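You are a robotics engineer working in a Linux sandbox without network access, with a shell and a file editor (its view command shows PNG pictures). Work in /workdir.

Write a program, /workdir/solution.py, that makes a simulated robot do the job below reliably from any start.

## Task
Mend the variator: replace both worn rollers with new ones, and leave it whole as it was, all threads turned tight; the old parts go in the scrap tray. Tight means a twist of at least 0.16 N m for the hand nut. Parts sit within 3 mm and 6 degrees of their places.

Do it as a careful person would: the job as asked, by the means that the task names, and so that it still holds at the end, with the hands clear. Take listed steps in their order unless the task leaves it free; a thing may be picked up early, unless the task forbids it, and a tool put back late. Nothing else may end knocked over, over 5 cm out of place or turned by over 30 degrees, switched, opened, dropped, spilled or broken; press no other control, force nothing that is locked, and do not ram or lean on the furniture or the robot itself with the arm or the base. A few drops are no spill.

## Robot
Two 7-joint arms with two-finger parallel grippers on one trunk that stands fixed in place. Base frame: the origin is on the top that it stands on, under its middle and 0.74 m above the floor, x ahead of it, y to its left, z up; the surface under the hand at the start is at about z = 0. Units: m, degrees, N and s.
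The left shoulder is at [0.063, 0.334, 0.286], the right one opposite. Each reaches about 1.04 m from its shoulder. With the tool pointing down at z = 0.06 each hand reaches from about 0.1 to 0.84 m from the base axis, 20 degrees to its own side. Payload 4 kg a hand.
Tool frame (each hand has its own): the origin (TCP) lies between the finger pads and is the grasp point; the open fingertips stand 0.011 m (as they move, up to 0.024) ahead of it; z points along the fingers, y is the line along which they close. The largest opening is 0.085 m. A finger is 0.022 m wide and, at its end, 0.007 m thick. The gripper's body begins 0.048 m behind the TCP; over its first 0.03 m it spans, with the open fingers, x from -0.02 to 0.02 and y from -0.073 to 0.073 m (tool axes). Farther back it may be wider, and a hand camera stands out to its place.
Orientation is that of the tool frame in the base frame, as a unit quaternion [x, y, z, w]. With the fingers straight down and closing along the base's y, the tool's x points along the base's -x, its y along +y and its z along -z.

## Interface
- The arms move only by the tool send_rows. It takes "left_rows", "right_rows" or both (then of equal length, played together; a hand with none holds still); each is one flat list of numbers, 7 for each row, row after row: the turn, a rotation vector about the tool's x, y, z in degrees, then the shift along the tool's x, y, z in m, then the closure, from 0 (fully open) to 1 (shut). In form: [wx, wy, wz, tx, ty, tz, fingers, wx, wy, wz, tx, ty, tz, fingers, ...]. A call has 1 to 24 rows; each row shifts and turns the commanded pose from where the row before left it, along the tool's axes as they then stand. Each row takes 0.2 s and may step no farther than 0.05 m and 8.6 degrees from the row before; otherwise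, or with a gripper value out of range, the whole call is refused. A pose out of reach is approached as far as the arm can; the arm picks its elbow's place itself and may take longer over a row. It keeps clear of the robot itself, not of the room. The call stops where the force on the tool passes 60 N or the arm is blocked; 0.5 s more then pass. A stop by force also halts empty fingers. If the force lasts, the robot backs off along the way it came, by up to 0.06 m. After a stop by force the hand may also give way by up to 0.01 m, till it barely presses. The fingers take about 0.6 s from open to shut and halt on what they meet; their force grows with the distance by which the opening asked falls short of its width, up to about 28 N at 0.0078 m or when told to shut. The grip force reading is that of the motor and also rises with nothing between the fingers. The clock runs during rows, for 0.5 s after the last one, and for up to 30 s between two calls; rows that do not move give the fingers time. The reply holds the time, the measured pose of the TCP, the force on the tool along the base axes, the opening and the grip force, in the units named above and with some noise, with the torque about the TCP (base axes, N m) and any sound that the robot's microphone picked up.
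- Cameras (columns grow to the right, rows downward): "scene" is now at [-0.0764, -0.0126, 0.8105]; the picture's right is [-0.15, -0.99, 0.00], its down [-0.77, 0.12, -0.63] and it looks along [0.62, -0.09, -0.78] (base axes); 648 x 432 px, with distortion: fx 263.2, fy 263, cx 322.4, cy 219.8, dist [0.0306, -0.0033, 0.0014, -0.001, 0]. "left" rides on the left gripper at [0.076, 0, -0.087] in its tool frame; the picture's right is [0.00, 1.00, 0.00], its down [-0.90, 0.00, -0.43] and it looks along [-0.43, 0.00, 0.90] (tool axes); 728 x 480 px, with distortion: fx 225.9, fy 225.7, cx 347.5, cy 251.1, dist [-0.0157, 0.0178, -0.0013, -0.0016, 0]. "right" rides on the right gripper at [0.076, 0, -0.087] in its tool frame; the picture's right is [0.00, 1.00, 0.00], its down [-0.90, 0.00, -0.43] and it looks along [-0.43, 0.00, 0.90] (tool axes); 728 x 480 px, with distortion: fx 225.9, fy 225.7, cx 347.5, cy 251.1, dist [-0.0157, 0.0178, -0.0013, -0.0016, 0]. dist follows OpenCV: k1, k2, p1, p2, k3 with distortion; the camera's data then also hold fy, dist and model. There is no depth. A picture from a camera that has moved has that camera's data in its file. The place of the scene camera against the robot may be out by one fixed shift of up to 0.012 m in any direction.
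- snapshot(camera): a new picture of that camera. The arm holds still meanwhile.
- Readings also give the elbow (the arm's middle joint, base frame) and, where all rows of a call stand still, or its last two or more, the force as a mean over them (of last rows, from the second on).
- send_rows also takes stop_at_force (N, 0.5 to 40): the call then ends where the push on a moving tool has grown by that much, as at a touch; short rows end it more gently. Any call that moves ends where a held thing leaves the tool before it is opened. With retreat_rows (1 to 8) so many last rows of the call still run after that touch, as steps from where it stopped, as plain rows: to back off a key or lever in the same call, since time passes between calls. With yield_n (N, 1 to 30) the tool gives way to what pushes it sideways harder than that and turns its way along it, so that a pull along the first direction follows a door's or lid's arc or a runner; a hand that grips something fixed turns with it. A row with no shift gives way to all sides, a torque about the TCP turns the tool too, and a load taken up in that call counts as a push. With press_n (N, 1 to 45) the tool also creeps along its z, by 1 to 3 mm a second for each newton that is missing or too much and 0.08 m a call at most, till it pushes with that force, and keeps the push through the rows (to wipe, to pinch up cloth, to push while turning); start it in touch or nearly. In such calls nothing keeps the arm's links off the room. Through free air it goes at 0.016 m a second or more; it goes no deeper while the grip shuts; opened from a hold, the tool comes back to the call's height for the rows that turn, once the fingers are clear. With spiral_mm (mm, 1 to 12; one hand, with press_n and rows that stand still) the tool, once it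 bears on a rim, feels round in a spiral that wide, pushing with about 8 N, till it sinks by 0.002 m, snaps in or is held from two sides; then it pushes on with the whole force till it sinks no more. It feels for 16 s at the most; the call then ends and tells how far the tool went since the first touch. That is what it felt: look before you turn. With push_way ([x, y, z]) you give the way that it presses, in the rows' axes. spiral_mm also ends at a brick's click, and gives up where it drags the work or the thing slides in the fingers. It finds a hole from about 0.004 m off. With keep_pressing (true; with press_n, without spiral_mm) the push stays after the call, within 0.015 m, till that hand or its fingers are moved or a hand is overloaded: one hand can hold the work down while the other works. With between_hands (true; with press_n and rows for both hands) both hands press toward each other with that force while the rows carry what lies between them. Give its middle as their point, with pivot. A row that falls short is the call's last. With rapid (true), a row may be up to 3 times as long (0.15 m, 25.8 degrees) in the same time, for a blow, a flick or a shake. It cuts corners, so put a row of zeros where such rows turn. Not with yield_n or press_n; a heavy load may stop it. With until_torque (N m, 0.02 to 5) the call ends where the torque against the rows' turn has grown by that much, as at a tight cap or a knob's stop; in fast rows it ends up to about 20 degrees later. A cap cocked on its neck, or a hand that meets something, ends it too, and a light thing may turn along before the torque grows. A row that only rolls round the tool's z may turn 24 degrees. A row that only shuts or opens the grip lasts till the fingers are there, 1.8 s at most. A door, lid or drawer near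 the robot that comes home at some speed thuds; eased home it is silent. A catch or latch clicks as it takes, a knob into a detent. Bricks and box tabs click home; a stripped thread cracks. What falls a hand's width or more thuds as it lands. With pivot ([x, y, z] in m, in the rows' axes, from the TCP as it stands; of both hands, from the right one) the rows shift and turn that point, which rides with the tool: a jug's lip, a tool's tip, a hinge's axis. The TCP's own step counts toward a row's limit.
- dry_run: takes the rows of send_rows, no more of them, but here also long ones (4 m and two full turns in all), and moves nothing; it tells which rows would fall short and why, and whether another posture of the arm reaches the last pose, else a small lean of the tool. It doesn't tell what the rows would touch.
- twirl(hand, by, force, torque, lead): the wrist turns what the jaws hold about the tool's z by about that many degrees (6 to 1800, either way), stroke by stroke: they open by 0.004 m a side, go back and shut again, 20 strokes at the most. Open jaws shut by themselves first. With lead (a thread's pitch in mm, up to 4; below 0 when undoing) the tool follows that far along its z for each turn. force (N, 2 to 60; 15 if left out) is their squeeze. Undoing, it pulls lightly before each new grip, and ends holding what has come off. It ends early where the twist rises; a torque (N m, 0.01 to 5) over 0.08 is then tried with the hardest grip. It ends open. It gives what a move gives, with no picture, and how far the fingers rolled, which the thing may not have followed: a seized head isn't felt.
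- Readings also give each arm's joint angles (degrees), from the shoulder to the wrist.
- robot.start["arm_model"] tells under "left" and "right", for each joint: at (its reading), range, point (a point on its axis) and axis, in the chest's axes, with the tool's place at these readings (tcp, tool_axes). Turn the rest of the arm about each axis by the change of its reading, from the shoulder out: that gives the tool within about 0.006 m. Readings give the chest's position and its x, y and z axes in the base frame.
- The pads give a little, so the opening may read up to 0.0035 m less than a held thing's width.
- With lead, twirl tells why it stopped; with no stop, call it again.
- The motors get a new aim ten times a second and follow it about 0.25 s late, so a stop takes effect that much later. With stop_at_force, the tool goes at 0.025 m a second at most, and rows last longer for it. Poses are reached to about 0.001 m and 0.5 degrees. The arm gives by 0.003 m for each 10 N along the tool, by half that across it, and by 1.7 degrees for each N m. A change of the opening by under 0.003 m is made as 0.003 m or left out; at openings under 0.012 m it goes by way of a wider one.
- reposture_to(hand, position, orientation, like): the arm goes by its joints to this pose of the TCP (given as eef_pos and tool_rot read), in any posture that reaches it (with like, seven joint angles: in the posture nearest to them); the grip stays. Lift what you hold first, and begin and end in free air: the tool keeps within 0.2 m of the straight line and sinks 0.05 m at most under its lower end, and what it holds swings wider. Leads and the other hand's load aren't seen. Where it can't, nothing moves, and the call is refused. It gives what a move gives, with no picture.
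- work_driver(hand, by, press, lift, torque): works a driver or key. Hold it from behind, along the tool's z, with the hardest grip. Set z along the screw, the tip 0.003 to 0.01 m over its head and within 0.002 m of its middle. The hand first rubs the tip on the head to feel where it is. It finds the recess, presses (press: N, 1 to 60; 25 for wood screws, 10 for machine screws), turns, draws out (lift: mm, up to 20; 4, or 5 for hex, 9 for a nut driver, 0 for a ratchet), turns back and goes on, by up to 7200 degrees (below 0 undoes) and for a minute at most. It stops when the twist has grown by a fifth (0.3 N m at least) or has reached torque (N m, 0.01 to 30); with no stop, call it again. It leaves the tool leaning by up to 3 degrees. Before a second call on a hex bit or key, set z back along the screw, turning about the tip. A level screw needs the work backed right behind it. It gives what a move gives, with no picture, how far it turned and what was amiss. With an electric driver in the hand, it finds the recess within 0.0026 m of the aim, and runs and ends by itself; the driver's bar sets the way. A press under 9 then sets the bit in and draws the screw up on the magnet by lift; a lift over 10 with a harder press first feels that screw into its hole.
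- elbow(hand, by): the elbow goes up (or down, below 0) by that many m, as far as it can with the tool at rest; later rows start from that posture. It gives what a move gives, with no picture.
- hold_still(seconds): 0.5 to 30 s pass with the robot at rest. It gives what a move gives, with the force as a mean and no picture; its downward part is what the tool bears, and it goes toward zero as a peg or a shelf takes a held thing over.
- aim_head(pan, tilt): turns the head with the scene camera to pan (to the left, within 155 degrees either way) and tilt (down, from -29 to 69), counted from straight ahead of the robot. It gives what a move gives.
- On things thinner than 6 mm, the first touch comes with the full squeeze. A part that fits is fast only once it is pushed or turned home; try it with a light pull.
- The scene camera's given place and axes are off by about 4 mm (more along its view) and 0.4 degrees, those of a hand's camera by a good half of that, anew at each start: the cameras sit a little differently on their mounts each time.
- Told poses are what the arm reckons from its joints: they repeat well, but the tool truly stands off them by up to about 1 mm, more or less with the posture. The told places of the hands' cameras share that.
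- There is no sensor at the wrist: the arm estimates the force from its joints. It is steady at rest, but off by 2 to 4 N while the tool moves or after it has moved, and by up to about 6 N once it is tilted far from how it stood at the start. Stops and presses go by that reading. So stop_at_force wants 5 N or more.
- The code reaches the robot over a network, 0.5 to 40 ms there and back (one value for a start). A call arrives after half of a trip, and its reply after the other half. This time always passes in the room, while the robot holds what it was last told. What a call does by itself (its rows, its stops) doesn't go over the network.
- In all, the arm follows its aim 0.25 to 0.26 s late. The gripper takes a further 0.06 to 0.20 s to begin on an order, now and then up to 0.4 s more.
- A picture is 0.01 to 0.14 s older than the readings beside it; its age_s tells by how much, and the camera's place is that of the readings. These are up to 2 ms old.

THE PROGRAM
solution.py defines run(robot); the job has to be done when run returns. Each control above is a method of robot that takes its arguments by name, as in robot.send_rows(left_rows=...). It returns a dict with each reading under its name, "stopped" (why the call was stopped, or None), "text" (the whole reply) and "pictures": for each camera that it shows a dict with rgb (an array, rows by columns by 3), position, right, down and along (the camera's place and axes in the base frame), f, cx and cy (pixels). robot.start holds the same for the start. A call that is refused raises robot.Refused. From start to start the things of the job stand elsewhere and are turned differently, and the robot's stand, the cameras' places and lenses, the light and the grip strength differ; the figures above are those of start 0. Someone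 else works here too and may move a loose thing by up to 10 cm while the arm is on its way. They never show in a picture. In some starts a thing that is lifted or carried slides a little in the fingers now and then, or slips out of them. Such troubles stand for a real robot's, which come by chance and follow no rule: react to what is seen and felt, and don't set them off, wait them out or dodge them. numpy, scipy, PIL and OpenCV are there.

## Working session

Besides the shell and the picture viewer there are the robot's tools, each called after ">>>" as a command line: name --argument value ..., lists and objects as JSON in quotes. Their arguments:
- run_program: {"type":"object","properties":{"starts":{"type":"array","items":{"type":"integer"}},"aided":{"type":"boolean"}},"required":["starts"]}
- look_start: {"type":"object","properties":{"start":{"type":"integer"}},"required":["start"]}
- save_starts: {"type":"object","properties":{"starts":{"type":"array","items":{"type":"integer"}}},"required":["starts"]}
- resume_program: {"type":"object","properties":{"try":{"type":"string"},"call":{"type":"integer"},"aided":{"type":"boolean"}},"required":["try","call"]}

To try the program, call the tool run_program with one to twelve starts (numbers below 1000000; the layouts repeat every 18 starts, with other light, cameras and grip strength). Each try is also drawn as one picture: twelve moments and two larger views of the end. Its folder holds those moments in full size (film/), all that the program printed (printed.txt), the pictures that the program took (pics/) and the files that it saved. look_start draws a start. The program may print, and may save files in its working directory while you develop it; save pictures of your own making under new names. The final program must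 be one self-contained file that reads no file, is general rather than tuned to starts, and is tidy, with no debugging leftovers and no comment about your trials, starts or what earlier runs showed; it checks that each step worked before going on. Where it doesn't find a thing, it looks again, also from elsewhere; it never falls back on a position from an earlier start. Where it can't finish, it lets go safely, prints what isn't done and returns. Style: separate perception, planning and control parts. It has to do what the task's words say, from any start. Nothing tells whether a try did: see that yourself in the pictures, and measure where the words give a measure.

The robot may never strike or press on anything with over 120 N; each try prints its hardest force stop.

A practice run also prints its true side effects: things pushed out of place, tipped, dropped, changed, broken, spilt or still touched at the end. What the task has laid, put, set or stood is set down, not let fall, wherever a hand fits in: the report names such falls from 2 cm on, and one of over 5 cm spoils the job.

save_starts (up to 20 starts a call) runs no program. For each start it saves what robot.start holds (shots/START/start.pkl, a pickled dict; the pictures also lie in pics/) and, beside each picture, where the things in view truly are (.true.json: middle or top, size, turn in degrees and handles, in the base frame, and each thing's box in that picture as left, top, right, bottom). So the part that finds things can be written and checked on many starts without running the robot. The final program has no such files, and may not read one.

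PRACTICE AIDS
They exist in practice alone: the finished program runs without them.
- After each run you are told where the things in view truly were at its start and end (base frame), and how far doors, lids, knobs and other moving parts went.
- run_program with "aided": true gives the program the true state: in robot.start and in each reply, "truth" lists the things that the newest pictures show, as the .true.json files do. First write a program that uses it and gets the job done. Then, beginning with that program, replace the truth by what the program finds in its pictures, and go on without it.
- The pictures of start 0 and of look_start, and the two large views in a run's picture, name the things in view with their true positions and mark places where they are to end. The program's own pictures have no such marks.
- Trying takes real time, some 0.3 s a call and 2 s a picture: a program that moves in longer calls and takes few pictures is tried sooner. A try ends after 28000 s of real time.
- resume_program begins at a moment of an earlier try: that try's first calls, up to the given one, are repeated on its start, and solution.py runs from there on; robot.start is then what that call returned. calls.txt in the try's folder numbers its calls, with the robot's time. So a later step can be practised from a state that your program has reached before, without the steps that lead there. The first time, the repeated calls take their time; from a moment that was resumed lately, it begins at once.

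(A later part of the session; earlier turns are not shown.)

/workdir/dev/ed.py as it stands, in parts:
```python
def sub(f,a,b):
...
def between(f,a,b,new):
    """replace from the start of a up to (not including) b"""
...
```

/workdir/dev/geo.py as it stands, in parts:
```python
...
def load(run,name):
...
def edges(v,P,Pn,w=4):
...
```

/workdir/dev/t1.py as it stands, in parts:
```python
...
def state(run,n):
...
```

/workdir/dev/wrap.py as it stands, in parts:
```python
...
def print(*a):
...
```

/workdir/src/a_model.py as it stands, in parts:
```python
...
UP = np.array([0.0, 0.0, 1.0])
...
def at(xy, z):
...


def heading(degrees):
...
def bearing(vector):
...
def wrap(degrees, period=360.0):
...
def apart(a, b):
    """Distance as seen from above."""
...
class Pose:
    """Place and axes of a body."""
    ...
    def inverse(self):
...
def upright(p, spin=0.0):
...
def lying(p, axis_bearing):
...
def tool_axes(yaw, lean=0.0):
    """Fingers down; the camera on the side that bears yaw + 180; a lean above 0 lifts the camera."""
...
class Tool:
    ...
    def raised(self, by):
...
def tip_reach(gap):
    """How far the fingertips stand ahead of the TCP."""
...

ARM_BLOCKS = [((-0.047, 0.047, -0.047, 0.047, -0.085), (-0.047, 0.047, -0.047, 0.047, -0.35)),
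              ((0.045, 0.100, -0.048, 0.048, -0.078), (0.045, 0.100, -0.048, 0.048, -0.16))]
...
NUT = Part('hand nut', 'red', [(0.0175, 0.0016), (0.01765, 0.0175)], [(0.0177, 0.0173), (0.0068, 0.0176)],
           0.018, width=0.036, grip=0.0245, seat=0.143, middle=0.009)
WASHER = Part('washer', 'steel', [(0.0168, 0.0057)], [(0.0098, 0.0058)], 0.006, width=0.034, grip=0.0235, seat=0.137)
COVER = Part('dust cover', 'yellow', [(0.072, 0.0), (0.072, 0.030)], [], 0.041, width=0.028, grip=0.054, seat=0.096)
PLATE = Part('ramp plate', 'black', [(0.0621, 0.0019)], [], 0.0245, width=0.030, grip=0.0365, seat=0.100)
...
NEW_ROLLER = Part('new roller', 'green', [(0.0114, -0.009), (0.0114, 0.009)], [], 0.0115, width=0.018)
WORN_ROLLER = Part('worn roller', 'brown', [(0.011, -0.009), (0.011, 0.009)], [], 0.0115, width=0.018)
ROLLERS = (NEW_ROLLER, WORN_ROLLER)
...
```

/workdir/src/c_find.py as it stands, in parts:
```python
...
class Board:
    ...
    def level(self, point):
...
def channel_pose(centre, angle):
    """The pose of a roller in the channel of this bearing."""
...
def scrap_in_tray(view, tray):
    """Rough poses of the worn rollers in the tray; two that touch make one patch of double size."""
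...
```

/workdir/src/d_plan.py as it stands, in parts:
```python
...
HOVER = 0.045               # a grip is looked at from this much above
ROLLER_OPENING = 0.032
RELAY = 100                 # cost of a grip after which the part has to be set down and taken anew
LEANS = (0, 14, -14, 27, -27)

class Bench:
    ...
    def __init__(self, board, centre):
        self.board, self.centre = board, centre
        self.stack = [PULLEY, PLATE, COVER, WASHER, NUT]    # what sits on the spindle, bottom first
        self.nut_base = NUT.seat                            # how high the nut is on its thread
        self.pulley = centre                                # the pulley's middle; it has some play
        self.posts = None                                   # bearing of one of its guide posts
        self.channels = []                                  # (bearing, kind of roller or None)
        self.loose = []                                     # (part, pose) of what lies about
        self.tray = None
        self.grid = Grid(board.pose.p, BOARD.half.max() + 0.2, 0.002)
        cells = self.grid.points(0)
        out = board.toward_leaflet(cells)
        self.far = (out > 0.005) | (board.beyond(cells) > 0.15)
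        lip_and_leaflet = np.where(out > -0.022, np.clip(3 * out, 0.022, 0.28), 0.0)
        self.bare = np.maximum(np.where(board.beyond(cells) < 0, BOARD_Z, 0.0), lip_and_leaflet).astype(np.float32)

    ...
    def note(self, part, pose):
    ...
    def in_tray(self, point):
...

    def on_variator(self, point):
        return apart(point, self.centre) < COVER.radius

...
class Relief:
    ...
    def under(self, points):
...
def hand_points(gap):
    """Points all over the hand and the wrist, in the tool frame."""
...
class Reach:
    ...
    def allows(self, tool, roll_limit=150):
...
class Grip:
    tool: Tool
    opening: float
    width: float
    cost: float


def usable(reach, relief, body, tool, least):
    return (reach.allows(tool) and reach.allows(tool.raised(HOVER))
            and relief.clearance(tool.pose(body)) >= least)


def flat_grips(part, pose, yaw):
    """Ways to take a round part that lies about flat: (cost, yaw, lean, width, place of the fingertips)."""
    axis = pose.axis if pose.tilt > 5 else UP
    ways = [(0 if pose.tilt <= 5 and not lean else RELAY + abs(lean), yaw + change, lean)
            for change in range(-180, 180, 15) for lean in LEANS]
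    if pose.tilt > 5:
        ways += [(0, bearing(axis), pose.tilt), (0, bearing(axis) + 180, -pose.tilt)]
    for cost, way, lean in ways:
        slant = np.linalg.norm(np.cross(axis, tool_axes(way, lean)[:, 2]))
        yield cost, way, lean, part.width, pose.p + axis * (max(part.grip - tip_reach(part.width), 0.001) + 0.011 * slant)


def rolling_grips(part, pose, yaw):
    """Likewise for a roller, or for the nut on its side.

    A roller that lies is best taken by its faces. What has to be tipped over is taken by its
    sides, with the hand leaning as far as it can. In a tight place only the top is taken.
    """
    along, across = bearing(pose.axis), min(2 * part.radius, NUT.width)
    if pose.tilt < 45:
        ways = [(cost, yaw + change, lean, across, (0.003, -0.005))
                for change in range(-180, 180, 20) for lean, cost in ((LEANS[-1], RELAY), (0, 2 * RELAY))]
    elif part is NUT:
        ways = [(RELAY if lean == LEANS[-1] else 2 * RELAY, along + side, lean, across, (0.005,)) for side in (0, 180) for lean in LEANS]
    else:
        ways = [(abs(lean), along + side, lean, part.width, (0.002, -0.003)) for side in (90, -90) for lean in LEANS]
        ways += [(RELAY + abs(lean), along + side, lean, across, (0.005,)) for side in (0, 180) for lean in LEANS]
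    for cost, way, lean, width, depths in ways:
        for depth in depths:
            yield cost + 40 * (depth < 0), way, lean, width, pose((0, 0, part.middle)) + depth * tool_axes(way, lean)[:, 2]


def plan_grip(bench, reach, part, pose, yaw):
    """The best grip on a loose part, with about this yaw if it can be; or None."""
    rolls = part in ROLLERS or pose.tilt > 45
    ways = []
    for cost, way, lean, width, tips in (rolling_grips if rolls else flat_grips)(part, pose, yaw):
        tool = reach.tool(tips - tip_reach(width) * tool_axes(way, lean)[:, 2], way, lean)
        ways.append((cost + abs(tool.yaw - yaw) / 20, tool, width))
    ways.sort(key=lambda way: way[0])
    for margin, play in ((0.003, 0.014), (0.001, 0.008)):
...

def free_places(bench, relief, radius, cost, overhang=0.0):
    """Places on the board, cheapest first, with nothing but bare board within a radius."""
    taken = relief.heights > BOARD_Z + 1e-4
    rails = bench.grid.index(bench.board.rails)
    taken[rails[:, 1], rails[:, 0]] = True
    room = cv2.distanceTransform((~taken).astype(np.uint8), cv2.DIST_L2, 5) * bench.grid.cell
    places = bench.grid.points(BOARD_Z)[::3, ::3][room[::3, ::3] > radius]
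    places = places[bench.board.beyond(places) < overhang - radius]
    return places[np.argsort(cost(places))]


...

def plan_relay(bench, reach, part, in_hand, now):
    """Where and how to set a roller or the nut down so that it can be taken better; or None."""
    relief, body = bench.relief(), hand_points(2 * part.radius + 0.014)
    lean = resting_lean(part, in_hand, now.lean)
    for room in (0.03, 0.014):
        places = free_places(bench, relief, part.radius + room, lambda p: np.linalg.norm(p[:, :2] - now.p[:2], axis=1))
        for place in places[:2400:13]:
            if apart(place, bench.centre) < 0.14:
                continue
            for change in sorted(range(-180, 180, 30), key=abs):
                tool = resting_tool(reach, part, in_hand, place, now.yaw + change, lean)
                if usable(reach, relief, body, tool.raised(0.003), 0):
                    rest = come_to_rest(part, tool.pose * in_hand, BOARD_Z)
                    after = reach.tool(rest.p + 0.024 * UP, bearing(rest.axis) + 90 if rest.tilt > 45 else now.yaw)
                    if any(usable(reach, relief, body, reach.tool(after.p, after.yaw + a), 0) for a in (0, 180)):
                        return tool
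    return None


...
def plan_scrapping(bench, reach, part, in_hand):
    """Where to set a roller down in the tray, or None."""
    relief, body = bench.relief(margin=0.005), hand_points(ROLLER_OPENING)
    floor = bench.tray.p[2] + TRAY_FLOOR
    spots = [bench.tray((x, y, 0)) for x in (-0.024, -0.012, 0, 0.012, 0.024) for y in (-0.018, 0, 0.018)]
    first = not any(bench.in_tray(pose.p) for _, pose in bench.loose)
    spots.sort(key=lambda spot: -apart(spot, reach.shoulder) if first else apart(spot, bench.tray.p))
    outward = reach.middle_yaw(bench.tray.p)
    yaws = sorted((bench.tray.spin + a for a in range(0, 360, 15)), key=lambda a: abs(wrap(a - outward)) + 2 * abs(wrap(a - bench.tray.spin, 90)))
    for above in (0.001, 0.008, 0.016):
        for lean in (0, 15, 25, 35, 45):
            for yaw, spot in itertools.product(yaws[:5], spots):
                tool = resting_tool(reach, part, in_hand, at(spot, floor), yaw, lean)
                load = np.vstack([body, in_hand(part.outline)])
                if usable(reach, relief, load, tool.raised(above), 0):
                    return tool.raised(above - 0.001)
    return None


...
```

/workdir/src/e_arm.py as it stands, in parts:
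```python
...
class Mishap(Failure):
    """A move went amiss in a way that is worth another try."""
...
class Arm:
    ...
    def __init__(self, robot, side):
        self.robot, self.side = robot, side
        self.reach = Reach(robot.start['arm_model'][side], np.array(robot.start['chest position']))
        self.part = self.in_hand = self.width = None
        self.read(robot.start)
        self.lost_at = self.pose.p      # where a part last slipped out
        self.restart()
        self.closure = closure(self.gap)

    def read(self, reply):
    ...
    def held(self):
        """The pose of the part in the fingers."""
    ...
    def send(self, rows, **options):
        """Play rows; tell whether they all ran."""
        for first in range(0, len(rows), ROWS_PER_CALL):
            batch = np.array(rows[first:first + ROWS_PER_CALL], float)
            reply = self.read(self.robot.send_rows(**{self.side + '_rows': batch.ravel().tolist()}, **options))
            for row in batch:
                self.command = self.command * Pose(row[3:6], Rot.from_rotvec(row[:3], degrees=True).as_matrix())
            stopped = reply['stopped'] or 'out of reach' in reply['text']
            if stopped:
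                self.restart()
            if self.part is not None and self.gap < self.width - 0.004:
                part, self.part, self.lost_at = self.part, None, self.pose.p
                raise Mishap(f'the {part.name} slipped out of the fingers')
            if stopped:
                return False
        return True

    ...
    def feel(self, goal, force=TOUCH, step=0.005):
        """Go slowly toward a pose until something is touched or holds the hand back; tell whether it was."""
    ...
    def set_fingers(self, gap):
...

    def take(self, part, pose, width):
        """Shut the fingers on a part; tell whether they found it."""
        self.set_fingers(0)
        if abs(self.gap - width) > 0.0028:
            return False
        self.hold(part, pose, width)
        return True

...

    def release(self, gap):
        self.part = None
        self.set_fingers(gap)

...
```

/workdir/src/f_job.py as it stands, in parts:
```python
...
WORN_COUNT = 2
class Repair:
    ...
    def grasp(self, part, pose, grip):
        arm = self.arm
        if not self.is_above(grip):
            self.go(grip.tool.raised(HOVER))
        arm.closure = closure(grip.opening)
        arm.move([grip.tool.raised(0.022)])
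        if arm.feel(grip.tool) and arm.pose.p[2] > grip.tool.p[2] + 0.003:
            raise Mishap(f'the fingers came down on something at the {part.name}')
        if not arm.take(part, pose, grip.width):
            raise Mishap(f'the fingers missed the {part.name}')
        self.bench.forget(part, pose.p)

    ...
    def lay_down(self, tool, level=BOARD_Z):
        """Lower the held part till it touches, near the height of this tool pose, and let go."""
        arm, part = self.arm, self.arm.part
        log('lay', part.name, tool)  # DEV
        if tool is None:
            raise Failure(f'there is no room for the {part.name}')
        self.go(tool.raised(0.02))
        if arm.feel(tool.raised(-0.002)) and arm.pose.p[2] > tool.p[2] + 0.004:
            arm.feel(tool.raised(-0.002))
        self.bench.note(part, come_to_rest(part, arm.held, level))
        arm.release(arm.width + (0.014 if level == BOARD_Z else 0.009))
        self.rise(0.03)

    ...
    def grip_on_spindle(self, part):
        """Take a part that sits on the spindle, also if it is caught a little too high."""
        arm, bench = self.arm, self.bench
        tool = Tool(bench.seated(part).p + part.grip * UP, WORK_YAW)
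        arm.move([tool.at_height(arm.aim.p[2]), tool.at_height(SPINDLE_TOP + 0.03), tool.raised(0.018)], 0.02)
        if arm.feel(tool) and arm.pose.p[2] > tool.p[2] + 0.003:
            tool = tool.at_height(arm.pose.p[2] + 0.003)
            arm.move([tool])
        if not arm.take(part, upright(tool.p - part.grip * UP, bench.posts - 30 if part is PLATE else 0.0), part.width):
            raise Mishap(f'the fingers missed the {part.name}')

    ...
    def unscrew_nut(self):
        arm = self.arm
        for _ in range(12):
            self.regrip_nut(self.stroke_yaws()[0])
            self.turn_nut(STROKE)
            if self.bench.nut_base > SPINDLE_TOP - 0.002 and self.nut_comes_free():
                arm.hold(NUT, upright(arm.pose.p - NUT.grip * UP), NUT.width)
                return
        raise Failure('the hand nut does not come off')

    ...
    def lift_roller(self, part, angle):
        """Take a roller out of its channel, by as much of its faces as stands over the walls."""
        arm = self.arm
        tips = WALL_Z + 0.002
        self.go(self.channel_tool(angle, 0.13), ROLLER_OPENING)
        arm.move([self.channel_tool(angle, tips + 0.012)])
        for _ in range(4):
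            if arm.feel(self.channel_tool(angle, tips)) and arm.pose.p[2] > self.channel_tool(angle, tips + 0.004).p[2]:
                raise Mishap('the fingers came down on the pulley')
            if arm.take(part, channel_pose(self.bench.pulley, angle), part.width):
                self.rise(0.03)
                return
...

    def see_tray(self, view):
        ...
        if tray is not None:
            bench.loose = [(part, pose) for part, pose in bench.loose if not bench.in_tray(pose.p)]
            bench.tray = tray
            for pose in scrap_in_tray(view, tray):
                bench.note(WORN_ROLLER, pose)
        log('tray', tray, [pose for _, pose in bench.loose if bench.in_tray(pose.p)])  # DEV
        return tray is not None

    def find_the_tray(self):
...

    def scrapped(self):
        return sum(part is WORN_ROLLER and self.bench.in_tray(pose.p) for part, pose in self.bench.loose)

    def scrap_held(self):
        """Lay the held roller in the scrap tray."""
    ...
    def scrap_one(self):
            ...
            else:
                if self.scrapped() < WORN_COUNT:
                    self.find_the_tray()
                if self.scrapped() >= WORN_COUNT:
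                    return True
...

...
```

View /workdir/v.png

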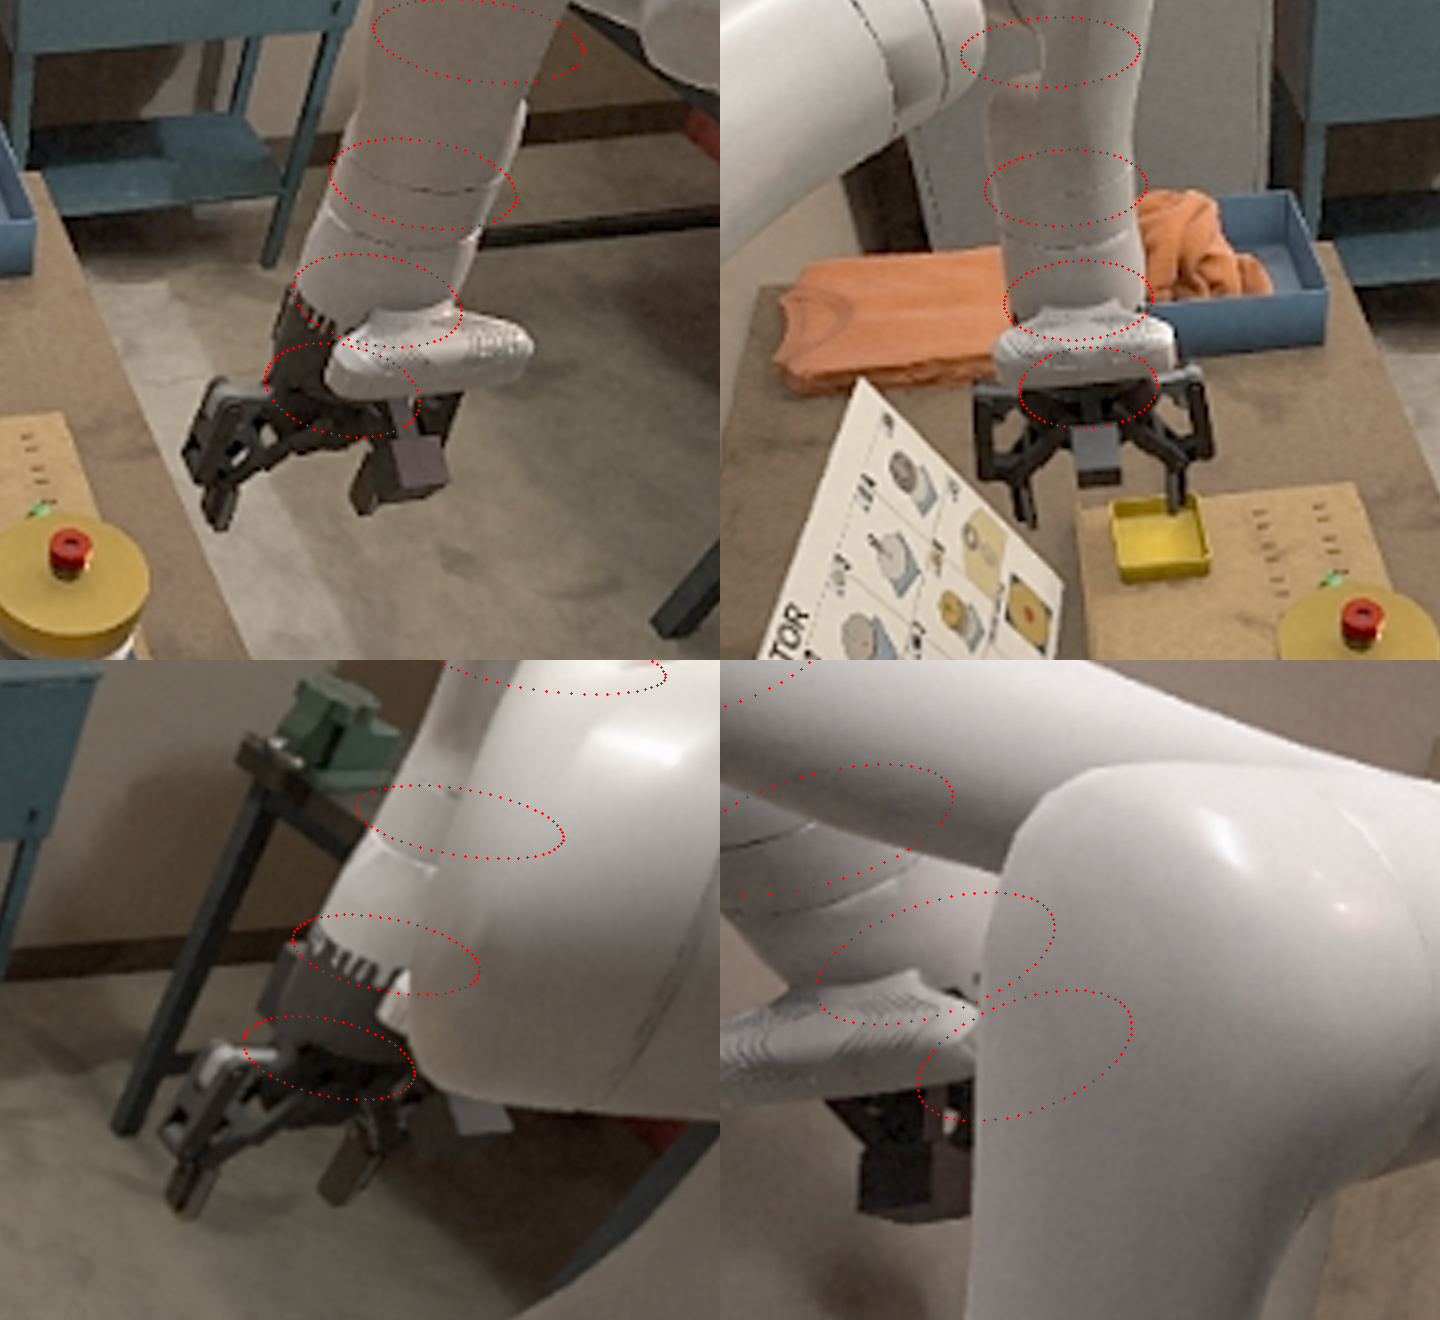

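```bash
cd /workdir; cat dev/ed.py; cp -r src dev/src_018; cat > /tmp/e.py <<'E'
exec(open('dev/ed.py').read())
sub('a','''ARM_BLOCKS = [((-0.047, 0.047, -0.047, 0.047, -0.085), (-0.047, 0.047, -0.047, 0.047, -0.35)),''',
'''ARM_BLOCKS = [((-0.039, 0.039, -0.039, 0.039, -0.085), (-0.039, 0.039, -0.039, 0.039, -0.20)),
              ((-0.047, 0.047, -0.047, 0.047, -0.20), (-0.047, 0.047, -0.047, 0.047, -0.35)),''')
sub('d','LEANS = (0, 14, -14, 27, -27)','''LEANS = (0, 14, -14, 27, -27, 38, -38)
TIPPING_LEAN = -27          # taken so, a part can be tipped over by leaning the other way
FINGER_HALF = 0.011''')
sub('d','''        self.tray = None
        self.grid''','''        self.tray = None
        self.misses = []                                    # tool poses at which a grip has failed
        self.grid''')
between('d','def flat_grips','def free_places','''def flat_grips(part, pose, yaw):
    """Ways to take a round part that lies about flat: (cost, yaw, lean, width, place of the fingertips)."""
    axis = pose.axis if pose.tilt > 5 else UP
    ways = [(0 if pose.tilt <= 5 and not lean else RELAY + abs(lean), yaw + change, lean)
            for change in range(-180, 180, 15) for lean in LEANS]
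    if pose.tilt > 5:
        ways += [(0, bearing(axis), pose.tilt), (0, bearing(axis) + 180, -pose.tilt)]
    for (cost, way, lean), shift in itertools.product(ways, (0, 0.007, -0.007)):
        sideways, _, ahead = tool_axes(way, lean).T
        slant = FINGER_HALF * np.linalg.norm(np.cross(axis, ahead)) - shift * (axis @ sideways)
        height = max(part.grip - tip_reach(part.width), 0.001) + slant
        if height < part.height - 0.0025:
            yield cost + 30 * (shift != 0), way, lean, part.width, pose.p + height * axis + shift * sideways


def rolling_grips(part, pose, yaw):
    """Likewise for a roller, or for the nut on its side.

    A roller that lies is best taken by its faces. What has to be tipped over is taken by its
    sides, with the hand leaning. In a tight place a roller is taken askew, by its top only, or
    with the fingers' edges.
    """
    across = NUT.width if part is NUT else 2 * part.radius
    stands, first = pose.tilt < 45, bearing(pose.axis) if pose.tilt > 10 else yaw
    for way, lean in itertools.product(first + np.arange(0, 360, 15), LEANS):
        sideways, closing, ahead = tool_axes(way, lean).T
        facing = min(1.0, abs(pose.axis @ closing))
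        width = part.width * facing + across * math.sqrt(1 - facing ** 2)
        if facing < 0.15:
            cost = RELAY + abs(lean) if part in ROLLERS and not stands else RELAY * (1 + (lean != TIPPING_LEAN))
            width, depths = across, (0.003, -0.005) if stands else (0.005,)
        elif part is NUT:
            continue
        elif facing > 0.98:
            cost, width, depths = abs(lean), part.width, (0.002, -0.003)
        else:
            cost, depths = 3 * RELAY + abs(lean), (0.004,)
        shifts = (0, 0.006, -0.006) + (() if stands or cost >= 3 * RELAY else (0.012, -0.012))
        for depth, shift in itertools.product(depths, shifts):
            extra = 40 * (depth < 0) + 30 * (shift != 0) + RELAY * (abs(shift) > 0.01)
            yield cost + extra, way, lean, width, pose((0, 0, part.middle)) + depth * ahead + shift * sideways


def plan_grip(bench, reach, part, pose, yaw):
    """The best grip on a loose part, with about this yaw if it can be and unlike those that failed; or None."""
    rolls = part in ROLLERS or (part is NUT and pose.tilt > 45)
    ways = []
    for cost, way, lean, width, tips in (rolling_grips if rolls else flat_grips)(part, pose, yaw):
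        tool = reach.tool(tips - tip_reach(width) * tool_axes(way, lean)[:, 2], way, lean)
        failed = sum(apart(tool.p, miss.p) < 0.015 and abs(wrap(tool.yaw - miss.yaw, 180)) < 25 for miss in bench.misses)
        ways.append((cost + 1.5 * RELAY * failed + abs(tool.yaw - yaw) / 20, tool, width))
    ways.sort(key=lambda way: way[0])
    for margin, play in ((0.003, 0.014), (0.001, 0.008)):
        relief = bench.relief(pose, margin)
        for cost, tool, width in ways:
            if usable(reach, relief, hand_points(round(width + play, 3)), tool, 0.0005 if rolls else -0.002):
                return Grip(tool, width + play, cost)
    return None


def by_faces(in_hand):
    return abs(in_hand.axis[1]) > 0.9


def tipped(in_hand):
    """By how many degrees the tool has to lean for a held part's axis to be vertical."""
    return wrap(math.degrees(math.atan2(in_hand.axis[0], -in_hand.axis[2])), 180)


def held_well(part, in_hand):
    """Whether a part can go into the variator as it is held."""
    if part in ROLLERS:
        return by_faces(in_hand) and abs(in_hand.p[0]) < 0.009
    return abs(tipped(in_hand)) < {NUT: 4, WASHER: 12}.get(part, 30)


def resting_lean(part, in_hand, lean):
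    """The lean that lays a held roller on its side, or another part flat; the present one if there is none."""
    if by_faces(in_hand):
        return 0.0
    wanted = wrap(tipped(in_hand) + 90 * (part in ROLLERS), 180)
    return min(wanted, 50.0) if -42 < wanted < 72 else lean


''')
sub('d','''    opening: float
    width: float
''','''    opening: float
''')
sub('d','''def plan_relay(bench, reach, part, in_hand, now):
    """Where and how to set a roller or the nut down so that it can be taken better; or None."""
    relief, body = bench.relief(), hand_points(2 * part.radius + 0.014)''','''def plan_relay(bench, reach, part, in_hand, now):
    """Where and how to set a part down so that it can be taken better; or None."""
    relief, body = bench.relief(), hand_points(part.width + 0.018)''')
sub('e','self.part = self.in_hand = self.width = None','self.part = self.in_hand = None')
sub('e','self.gap < self.width - 0.004','self.gap < self.part.width - 0.004')
between('e','    def take(self','    def release','''    def take(self, part, pose, widest=0.0):
        """Shut the fingers on a part; tell whether they found it, as wide as usual or up to `widest`."""
        self.set_fingers(0)
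        if not part.width - 0.0028 < self.gap < max(widest, part.width + 0.0028):
            return False
        self.hold(part, pose)
        return True

    def hold(self, part, pose):
        """Note a part as held; the fingers centre it and set its axis along or square to their closing line."""
        in_hand = self.pose.inverse() * pose
        axis = in_hand.axis * ([0, 1, 0] if part in ROLLERS and self.gap < part.width + 0.0015 else [1, 0, 1])
        normal = np.cross(in_hand.axis, axis)
        size = max(np.linalg.norm(normal), 1e-12)
        squaring = Rot.from_rotvec(normal / size * math.atan2(size, in_hand.axis @ axis)).as_matrix()
        self.part, self.in_hand = part, Pose(in_hand.p * [1, 0, 1], squaring @ in_hand.R)

''')
sub('f','''        if arm.feel(grip.tool) and arm.pose.p[2] > grip.tool.p[2] + 0.003:
            raise Mishap(f'the fingers came down on something at the {part.name}')
        if not arm.take(part, pose, grip.width):
            raise Mishap(f'the fingers missed the {part.name}')
''','''        blocked = arm.feel(grip.tool) and arm.pose.p[2] > grip.tool.p[2] + 0.003
        if blocked or not arm.take(part, pose, ROLLER_OPENING if part in ROLLERS else 0.0):
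            self.bench.misses.append(grip.tool)
            raise Mishap(f'the fingers did not get hold of the {part.name}')
''')
sub('f','arm.release(arm.width + (0.014','arm.release(arm.gap + (0.014')
sub('f','bench.posts - 30 if part is PLATE else 0.0), part.width):','bench.posts - 30 if part is PLATE else 0.0)):')
sub('f','NUT.grip * UP), NUT.width)','NUT.grip * UP))')
sub('f','channel_pose(self.bench.pulley, angle), part.width):','channel_pose(self.bench.pulley, angle)):')
sub('f','''            bench.loose = [(part, pose) for part, pose in bench.loose if not bench.in_tray(pose.p)]
            bench.tray = tray
            for pose in scrap_in_tray(view, tray):
                bench.note(WORN_ROLLER, pose)
''','''            bench.move_tray(tray, scrap_in_tray(view, tray), hidden=self.arm.part is not None)
''')
sub('d','''    def on_variator(self''','''    def scrap(self):
        return [pose for part, pose in self.loose if part is WORN_ROLLER and self.in_tray(pose.p)]

    def move_tray(self, tray, scrap, hidden):
        """Note the tray's pose and the scrap in it. Where some of that may be hidden, the known scrap goes along."""
        if hidden and len(scrap) < len(self.scrap()):
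            scrap = [Pose(pose.p + tray.p - self.tray.p, pose.R) for pose in self.scrap()]
        self.loose = [(part, pose) for part, pose in self.loose if not self.in_tray(pose.p)]
        self.loose += [(WORN_ROLLER, pose) for pose in scrap]
        self.tray = tray

    def on_variator(self''')
sub('f','''    def scrapped(self):
        return sum(part is WORN_ROLLER and self.bench.in_tray(pose.p) for part, pose in self.bench.loose)

''','')
sub('f','''                if self.scrapped() < WORN_COUNT:
                    self.find_the_tray()
                if self.scrapped() >= WORN_COUNT:''','''                if len(self.bench.scrap()) < WORN_COUNT:
                    self.find_the_tray()
                if len(self.bench.scrap()) >= WORN_COUNT:''')
sub('d','''    first = not any(bench.in_tray(pose.p) for _, pose in bench.loose)
    spots.sort(key=lambda spot: -apart(spot, reach.shoulder) if first else apart(spot, bench.tray.p))''','''    spots.sort(key=lambda spot: apart(spot, bench.tray.p) if bench.scrap() else -apart(spot, reach.shoulder))''')
E
python /tmp/e.py; grep -n "\.width" src/e_arm.py src/f_job.py; python dev/gcov.py 100
```

```text
def sub(f,a,b):
    f='/workdir/src/'+[x for x in __import__('os').listdir('/workdir/src') if x.startswith(f+'_')][0]
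    s=open(f).read(); assert s.count(a)==1,(f,a,s.count(a)); open(f,'w').write(s.replace(a,b))
def between(f,a,b,new):
    """replace from the start of a up to (not including) b"""
    f='/workdir/src/'+[x for x in __import__('os').listdir('/workdir/src') if x.startswith(f+'_')][0]
    s=open(f).read(); assert s.count(a)==1,(f,a,s.count(a)); i=s.index(a); j=s.index(b,i+1) if b else len(s); open(f,'w').write(s[:i]+new+s[j:])
src/e_arm.py:69:            if self.part is not None and self.gap < self.part.width - 0.004:
src/e_arm.py:120:        if not part.width - 0.0028 < self.gap < max(widest, part.width + 0.0028):
src/e_arm.py:128:        axis = in_hand.axis * ([0, 1, 0] if part in ROLLERS and self.gap < part.width + 0.0015 else [1, 0, 1])
src/f_job.py:194:            view = self.over_spindle(side, min(part.width + 0.014, NUT_OPENING))
src/f_job.py:365:        if abs(arm.gap - NUT.width) > 0.003:
src/f_job.py:406:        p = at(channel_pose(self.bench.pulley, angle).p, tips + tip_reach(NEW_ROLLER.width))
src/f_job.py:422:            tips += 0.0015 if arm.gap > part.width else -0.0015
src/f_job.py:573:                arm.release(part.width + 0.014)
018_start26 new roller lying no grip 6 of 100 relay 28 0.16s
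018_start26 new roller standing no grip 4 of 100 relay 96 0.19s
018_start26 washer flat no grip 11 of 100 relay 38 0.10s
018_start26 hand nut flat no grip 0 of 100 relay 4 0.13s
018_start26 dust cover flat no grip 0 of 100 relay 0 0.07s
018_start26 ramp plate flat no grip 0 of 100 relay 0 0.05s
018_start23 new roller lying no grip 2 of 100 relay 28 0.16s
018_start23 new roller standing no grip 4 of 100 relay 96 0.14s
```

View /workdir/v.png

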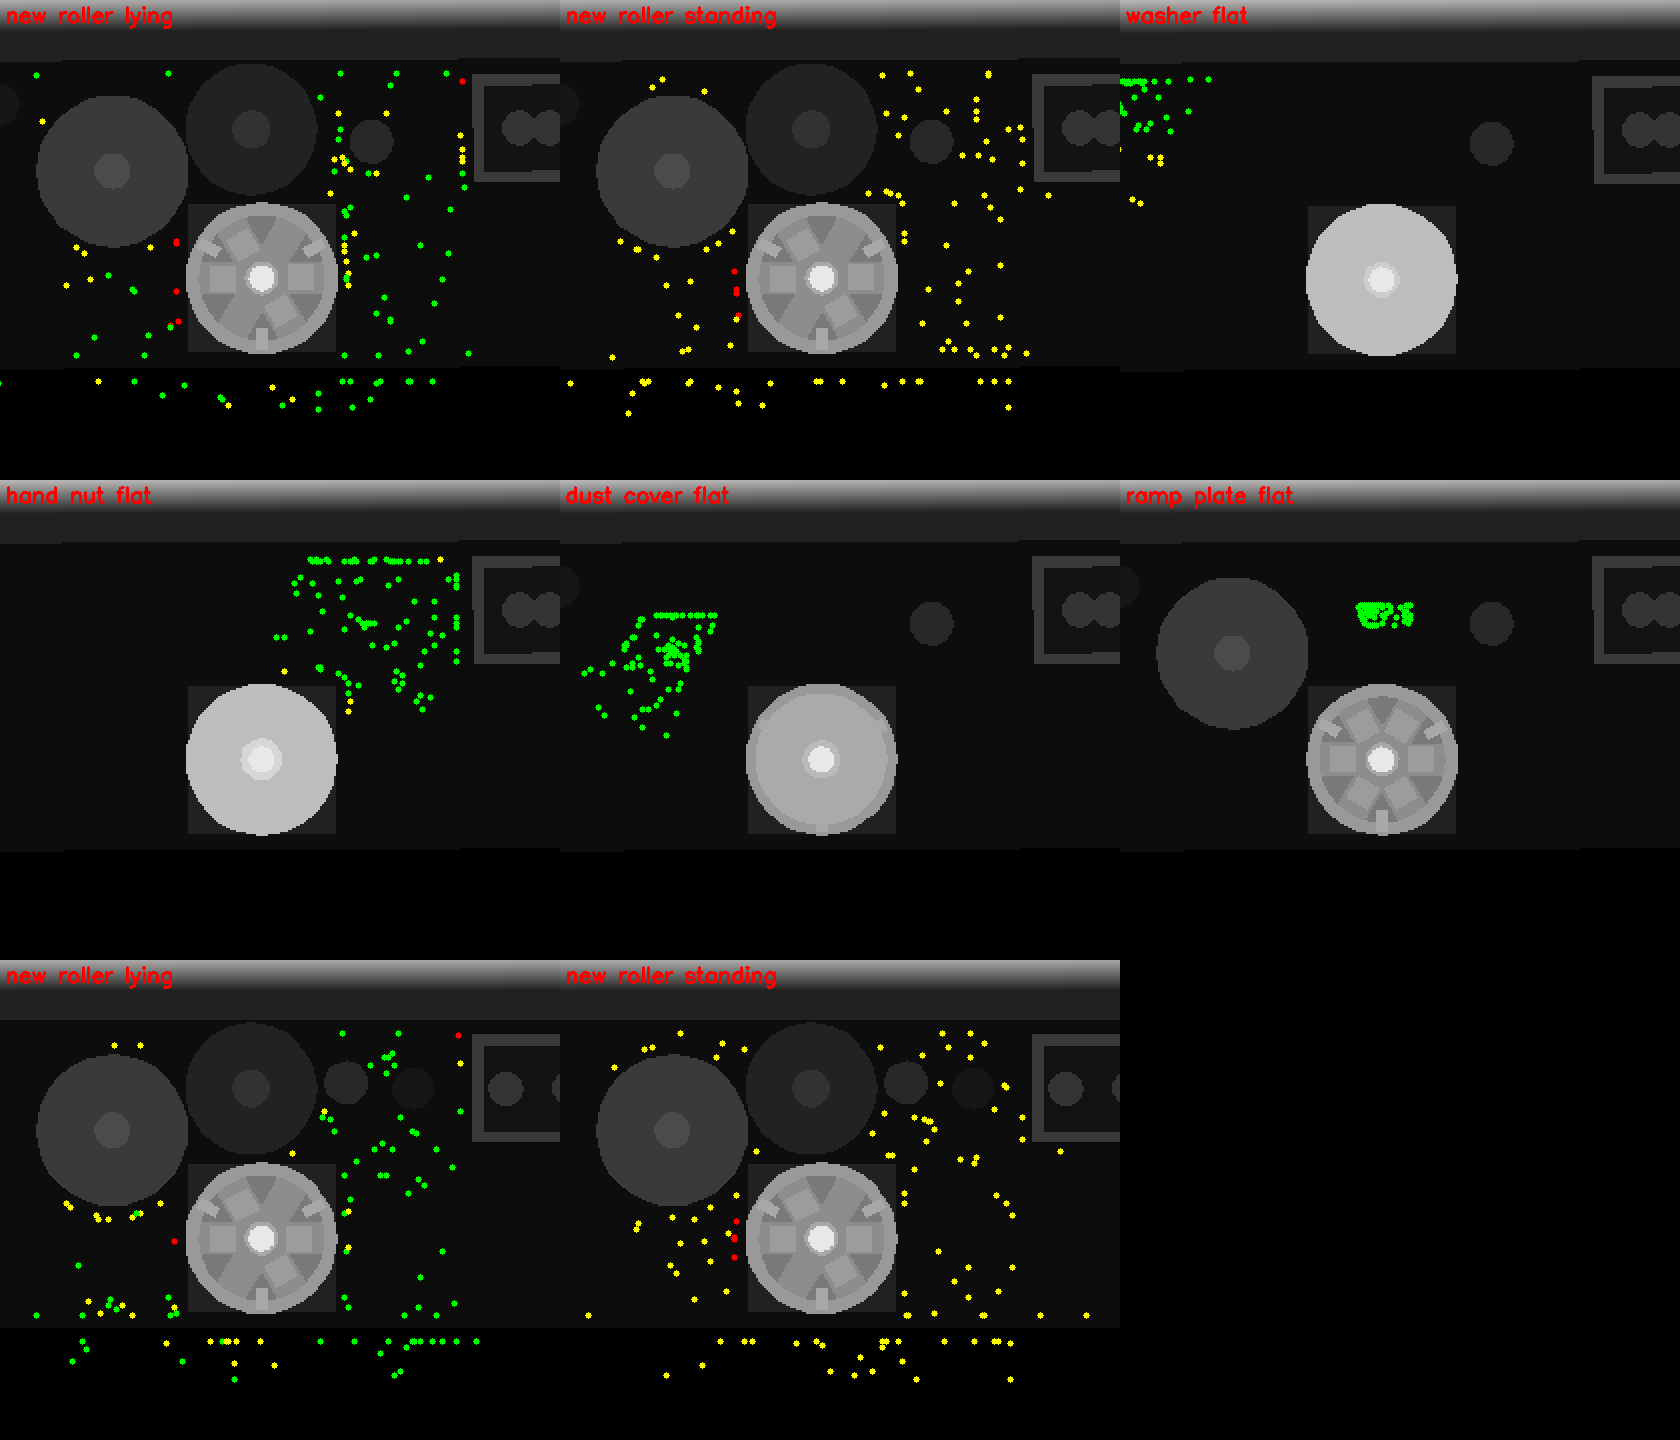

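```bash
cd /workdir; sed -i 's/^LEANS = (0, 14, -14, 27, -27, 38, -38)/LEANS = (0, 7, -7, 14, -14, 27, -27, 38, -38)/' src/d_plan.py; cat > /tmp/a.py <<'E'
exec(open('/workdir/dev/t1.py').read())
s=state('018_start26',10); b=s.bench; reach=s.arm.reach
print(reach.shoulder,reach.upper,reach.fore,reach.hand)
for part in (WASHER,NUT,COVER,PLATE,NEW_ROLLER):
  for brg in (10,45):
    out=[]
    for d in np.arange(0.14,0.36,0.02):
        p=at(reach.shoulder+d*heading(brg),0.0)
        p[2]=b.board.level(p)
        pose=lying(p+0.0114*UP,30) if part in ROLLERS else upright(p)
        b.loose=[(part,pose)]
        g=plan_grip(b,reach,part,pose,-90); out.append(f'{d:.2f}:'+('None' if g is None else f'{g.tool.lean:.0f}'))
    print(part.name,brg,*out)
E
python /tmp/a.py;  python dev/gcov.py 100 | grep roller
```

```text
[ 0.06 -0.33  0.29] 0.4208477753297503 0.31446114227357247 0.30950098545885113
washer 10 0.14:-27 0.16:-27 0.18:-27 0.20:-14 0.22:-14 0.24:-7 0.26:-7 0.28:-7 0.30:-7 0.32:-7 0.34:0
washer 45 0.14:-38 0.16:-27 0.18:-27 0.20:-14 0.22:-14 0.24:-7 0.26:-7 0.28:-7 0.30:-7 0.32:-7 0.34:0
hand nut 10 0.14:-27 0.16:-27 0.18:-27 0.20:-14 0.22:-14 0.24:-14 0.26:-7 0.28:-7 0.30:-7 0.32:-7 0.34:0
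hand nut 45 0.14:-27 0.16:-27 0.18:-14 0.20:-14 0.22:-14 0.24:-14 0.26:-7 0.28:-7 0.30:-7 0.32:-7 0.34:0
dust cover 10 0.14:-27 0.16:-27 0.18:-14 0.20:-14 0.22:-7 0.24:-7 0.26:-7 0.28:0 0.30:0 0.32:0 0.34:0
dust cover 45 0.14:-27 0.16:-27 0.18:-14 0.20:-14 0.22:-7 0.24:-7 0.26:-7 0.28:0 0.30:0 0.32:0 0.34:0
ramp plate 10 0.14:-27 0.16:-27 0.18:-14 0.20:-14 0.22:-14 0.24:-7 0.26:-7 0.28:-7 0.30:-7 0.32:0 0.34:0
ramp plate 45 0.14:-27 0.16:-27 0.18:-14 0.20:-14 0.22:-14 0.24:-7 0.26:-7 0.28:-7 0.30:-7 0.32:0 0.34:0
new roller 10 0.14:-38 0.16:-38 0.18:-27 0.20:-27 0.22:-27 0.24:-14 0.26:-14 0.28:7 0.30:7 0.32:7 0.34:-27
new roller 45 0.14:-38 0.16:-38 0.18:-38 0.20:-27 0.22:-27 0.24:-14 0.26:-14 0.28:-14 0.30:-7 0.32:-7 0.34:0
018_start26 new roller lying no grip 6 of 100 relay 25 0.19s
018_start26 new roller standing no grip 4 of 100 relay 96 0.22s
018_start23 new roller lying no grip 1 of 100 relay 23 0.21s
018_start23 new roller standing no grip 4 of 100 relay 96 0.20s
```

```bash
cd /workdir; cat > /tmp/a.py <<'E'
exec(open('/workdir/dev/t1.py').read())
s=state('018_start26',6); b=s.bench; reach=s.arm.reach
b.loose=[(q,p) for q,p in b.loose if q not in ROLLERS]
pose=upright(at(b.centre+[-0.083,0],0.018)); part=NEW_ROLLER
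b.loose.append((part,pose))
rel=b.relief(pose,0.001)
for cost,way,lean,width,tips in rolling_grips(part,pose,-90):
    if abs(wrap(way,180))>1 or abs(lean)>14: continue
    tool = reach.tool(tips - tip_reach(width) * tool_axes(way, lean)[:, 2], way, lean)
    pts=tool.pose(hand_points(round(width+0.008,3))); c=pts[:,2]-rel.under(pts); k=c.argmin()
    if tips[0]<pose.p[0]-0.003: print(cost,wrap(way),lean,np.round((tips-pose.p)*1000),reach.allows(tool),reach.allows(tool.raised(HOVER)),round(c[k]*1000),hand_points(round(width+0.008,3))[k]*1000)
E
python /tmp/a.py
```

```text
230 0.0 0 [-6.  0. -3.] False False -37 [-19.    16.5  -27.15]
270 0.0 0 [-6.  0.  5.] False False -29 [-19.    16.5  -27.15]
230 0.0 7 [-6.  0. -2.] False False -50 [-13.    15.5  -15.15]
270 0.0 7 [-5.  0.  6.] False False -42 [-13.    15.5  -15.15]
230 0.0 -7 [-6.  0. -4.] False False 0 [-26.    -8.85 -62.33]
270 0.0 -7 [-7.  0.  4.] False False 12 [11.   15.5  22.85]
230 0.0 14 [-7.  0. -1.] False False -61 [-11.67  15.5   -4.49]
270 0.0 14 [-5.  0.  6.] False False -59 [-11.    15.5    0.85]
230 0.0 -14 [-5.  0. -4.] False False 3 [11.   15.5  22.85]
270 0.0 -14 [-7.  0.  3.] False False 10 [11.   15.5  22.85]
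230 -180.0 0 [-6.  0. -3.] True True -39 [ 78.   0. -78.]
270 -180.0 0 [-6.  0.  5.] True True -31 [ 78.   0. -78.]
230 -180.0 7 [-6.  0. -4.] False True -28 [100.   0. -78.]
270 -180.0 7 [-7.  0.  4.] False True -20 [100.   0. -78.]
230 -180.0 -7 [-6.  0. -2.] True True -50 [ 13.    15.5  -15.15]
270 -180.0 -7 [-5.  0.  6.] True True -42 [ 13.    15.5  -15.15]
230 -180.0 14 [-5.  0. -4.] False False 3 [-11.    15.5   22.85]
270 -180.0 14 [-7.  0.  3.] False False 10 [-11.    15.5   22.85]
230 -180.0 -14 [-7.  0. -1.] True True -61 [11.67 15.5  -4.49]
270 -180.0 -14 [-5.  0.  6.] True True -59 [11.   15.5   0.85]
```

```bash
cd /workdir; python -c "
import pickle
s=pickle.load(open('shots/0/start.pkl','rb')); print(s['arm_model']['right']['range'])"; grep -h " send \| repo " runs/017*/log.txt | grep -o " j[-0-9]*,[-0-9]*" | cut -d, -f2 | sort -n | sed -n '1p;$p'; grep -n "roll_limit\|allows(" src/*.py
```

```text
[[-175.0, 175.0], [-126.0, 126.0], [-175.0, 175.0], [2.0, 145.0], [-175.0, 175.0], [-117.0, 117.0], [-175.0, 175.0]]
-167
147
src/d_plan.py:194:    def allows(self, tool, roll_limit=150):
src/d_plan.py:207:        return hinge @ heading(bearing(wrist) + 90) > 0.35 and roll < roll_limit
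src/d_plan.py:222:        if all(reach.allows(tool.at_height(max(tool.p[2], cruise)), 175) for tool in samples[1:-1]):
src/d_plan.py:235:    return (reach.allows(tool) and reach.allows(tool.raised(HOVER))
src/d_plan.py:367:        plan = arrange([(other, places[[any(reach.allows(reach.tool(at(p, BOARD_Z + other.grip), yaw + a)) for a in (0, -90))
src/d_plan.py:432:        if reach.allows(tool):
src/f_job.py:548:        return next((y for y in yaws if self.reach.allows(self.seating_tool(part, y, part.seat))), yaw)
src/f_job.py:652:        arm.follow([high if self.reach.allows(high, 175) else self.reach.gate(high)], 0.02)
```

```bash
cd /workdir; cat > /tmp/e.py <<'E'
exec(open('dev/ed.py').read())
sub('d','''def usable(reach, relief, body, tool, least):
    return (reach.allows(tool) and reach.allows(tool.raised(HOVER))''','''def usable(reach, relief, body, tool, least, roll_limit=150):
    return (reach.allows(tool, roll_limit) and reach.allows(tool.raised(HOVER), roll_limit)''')
sub('d','''    for margin, play in ((0.003, 0.014), (0.001, 0.008)):
        relief = bench.relief(pose, margin)
        for cost, tool, width in ways:
            if usable(reach, relief, hand_points(round(width + play, 3)), tool, 0.0005 if rolls else -0.002):''','''    for margin, play, roll_limit in ((0.003, 0.014, 150), (0.001, 0.008, 150), (0.001, 0.008, 168)):
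        relief = bench.relief(pose, margin)
        for cost, tool, width in ways:
            if usable(reach, relief, hand_points(round(width + play, 3)), tool, 0.0005 if rolls else -0.002, roll_limit):''')
E
python /tmp/e.py; python dev/gcov.py 200 | grep -E "roller|washer"
```

```text
018_start26 new roller lying no grip 9 of 200 relay 49 0.20s
018_start26 new roller standing no grip 1 of 200 relay 199 0.16s
018_start26 washer flat no grip 0 of 200 relay 96 0.12s
018_start23 new roller lying no grip 5 of 200 relay 49 0.15s
018_start23 new roller standing no grip 4 of 200 relay 196 0.16s
```

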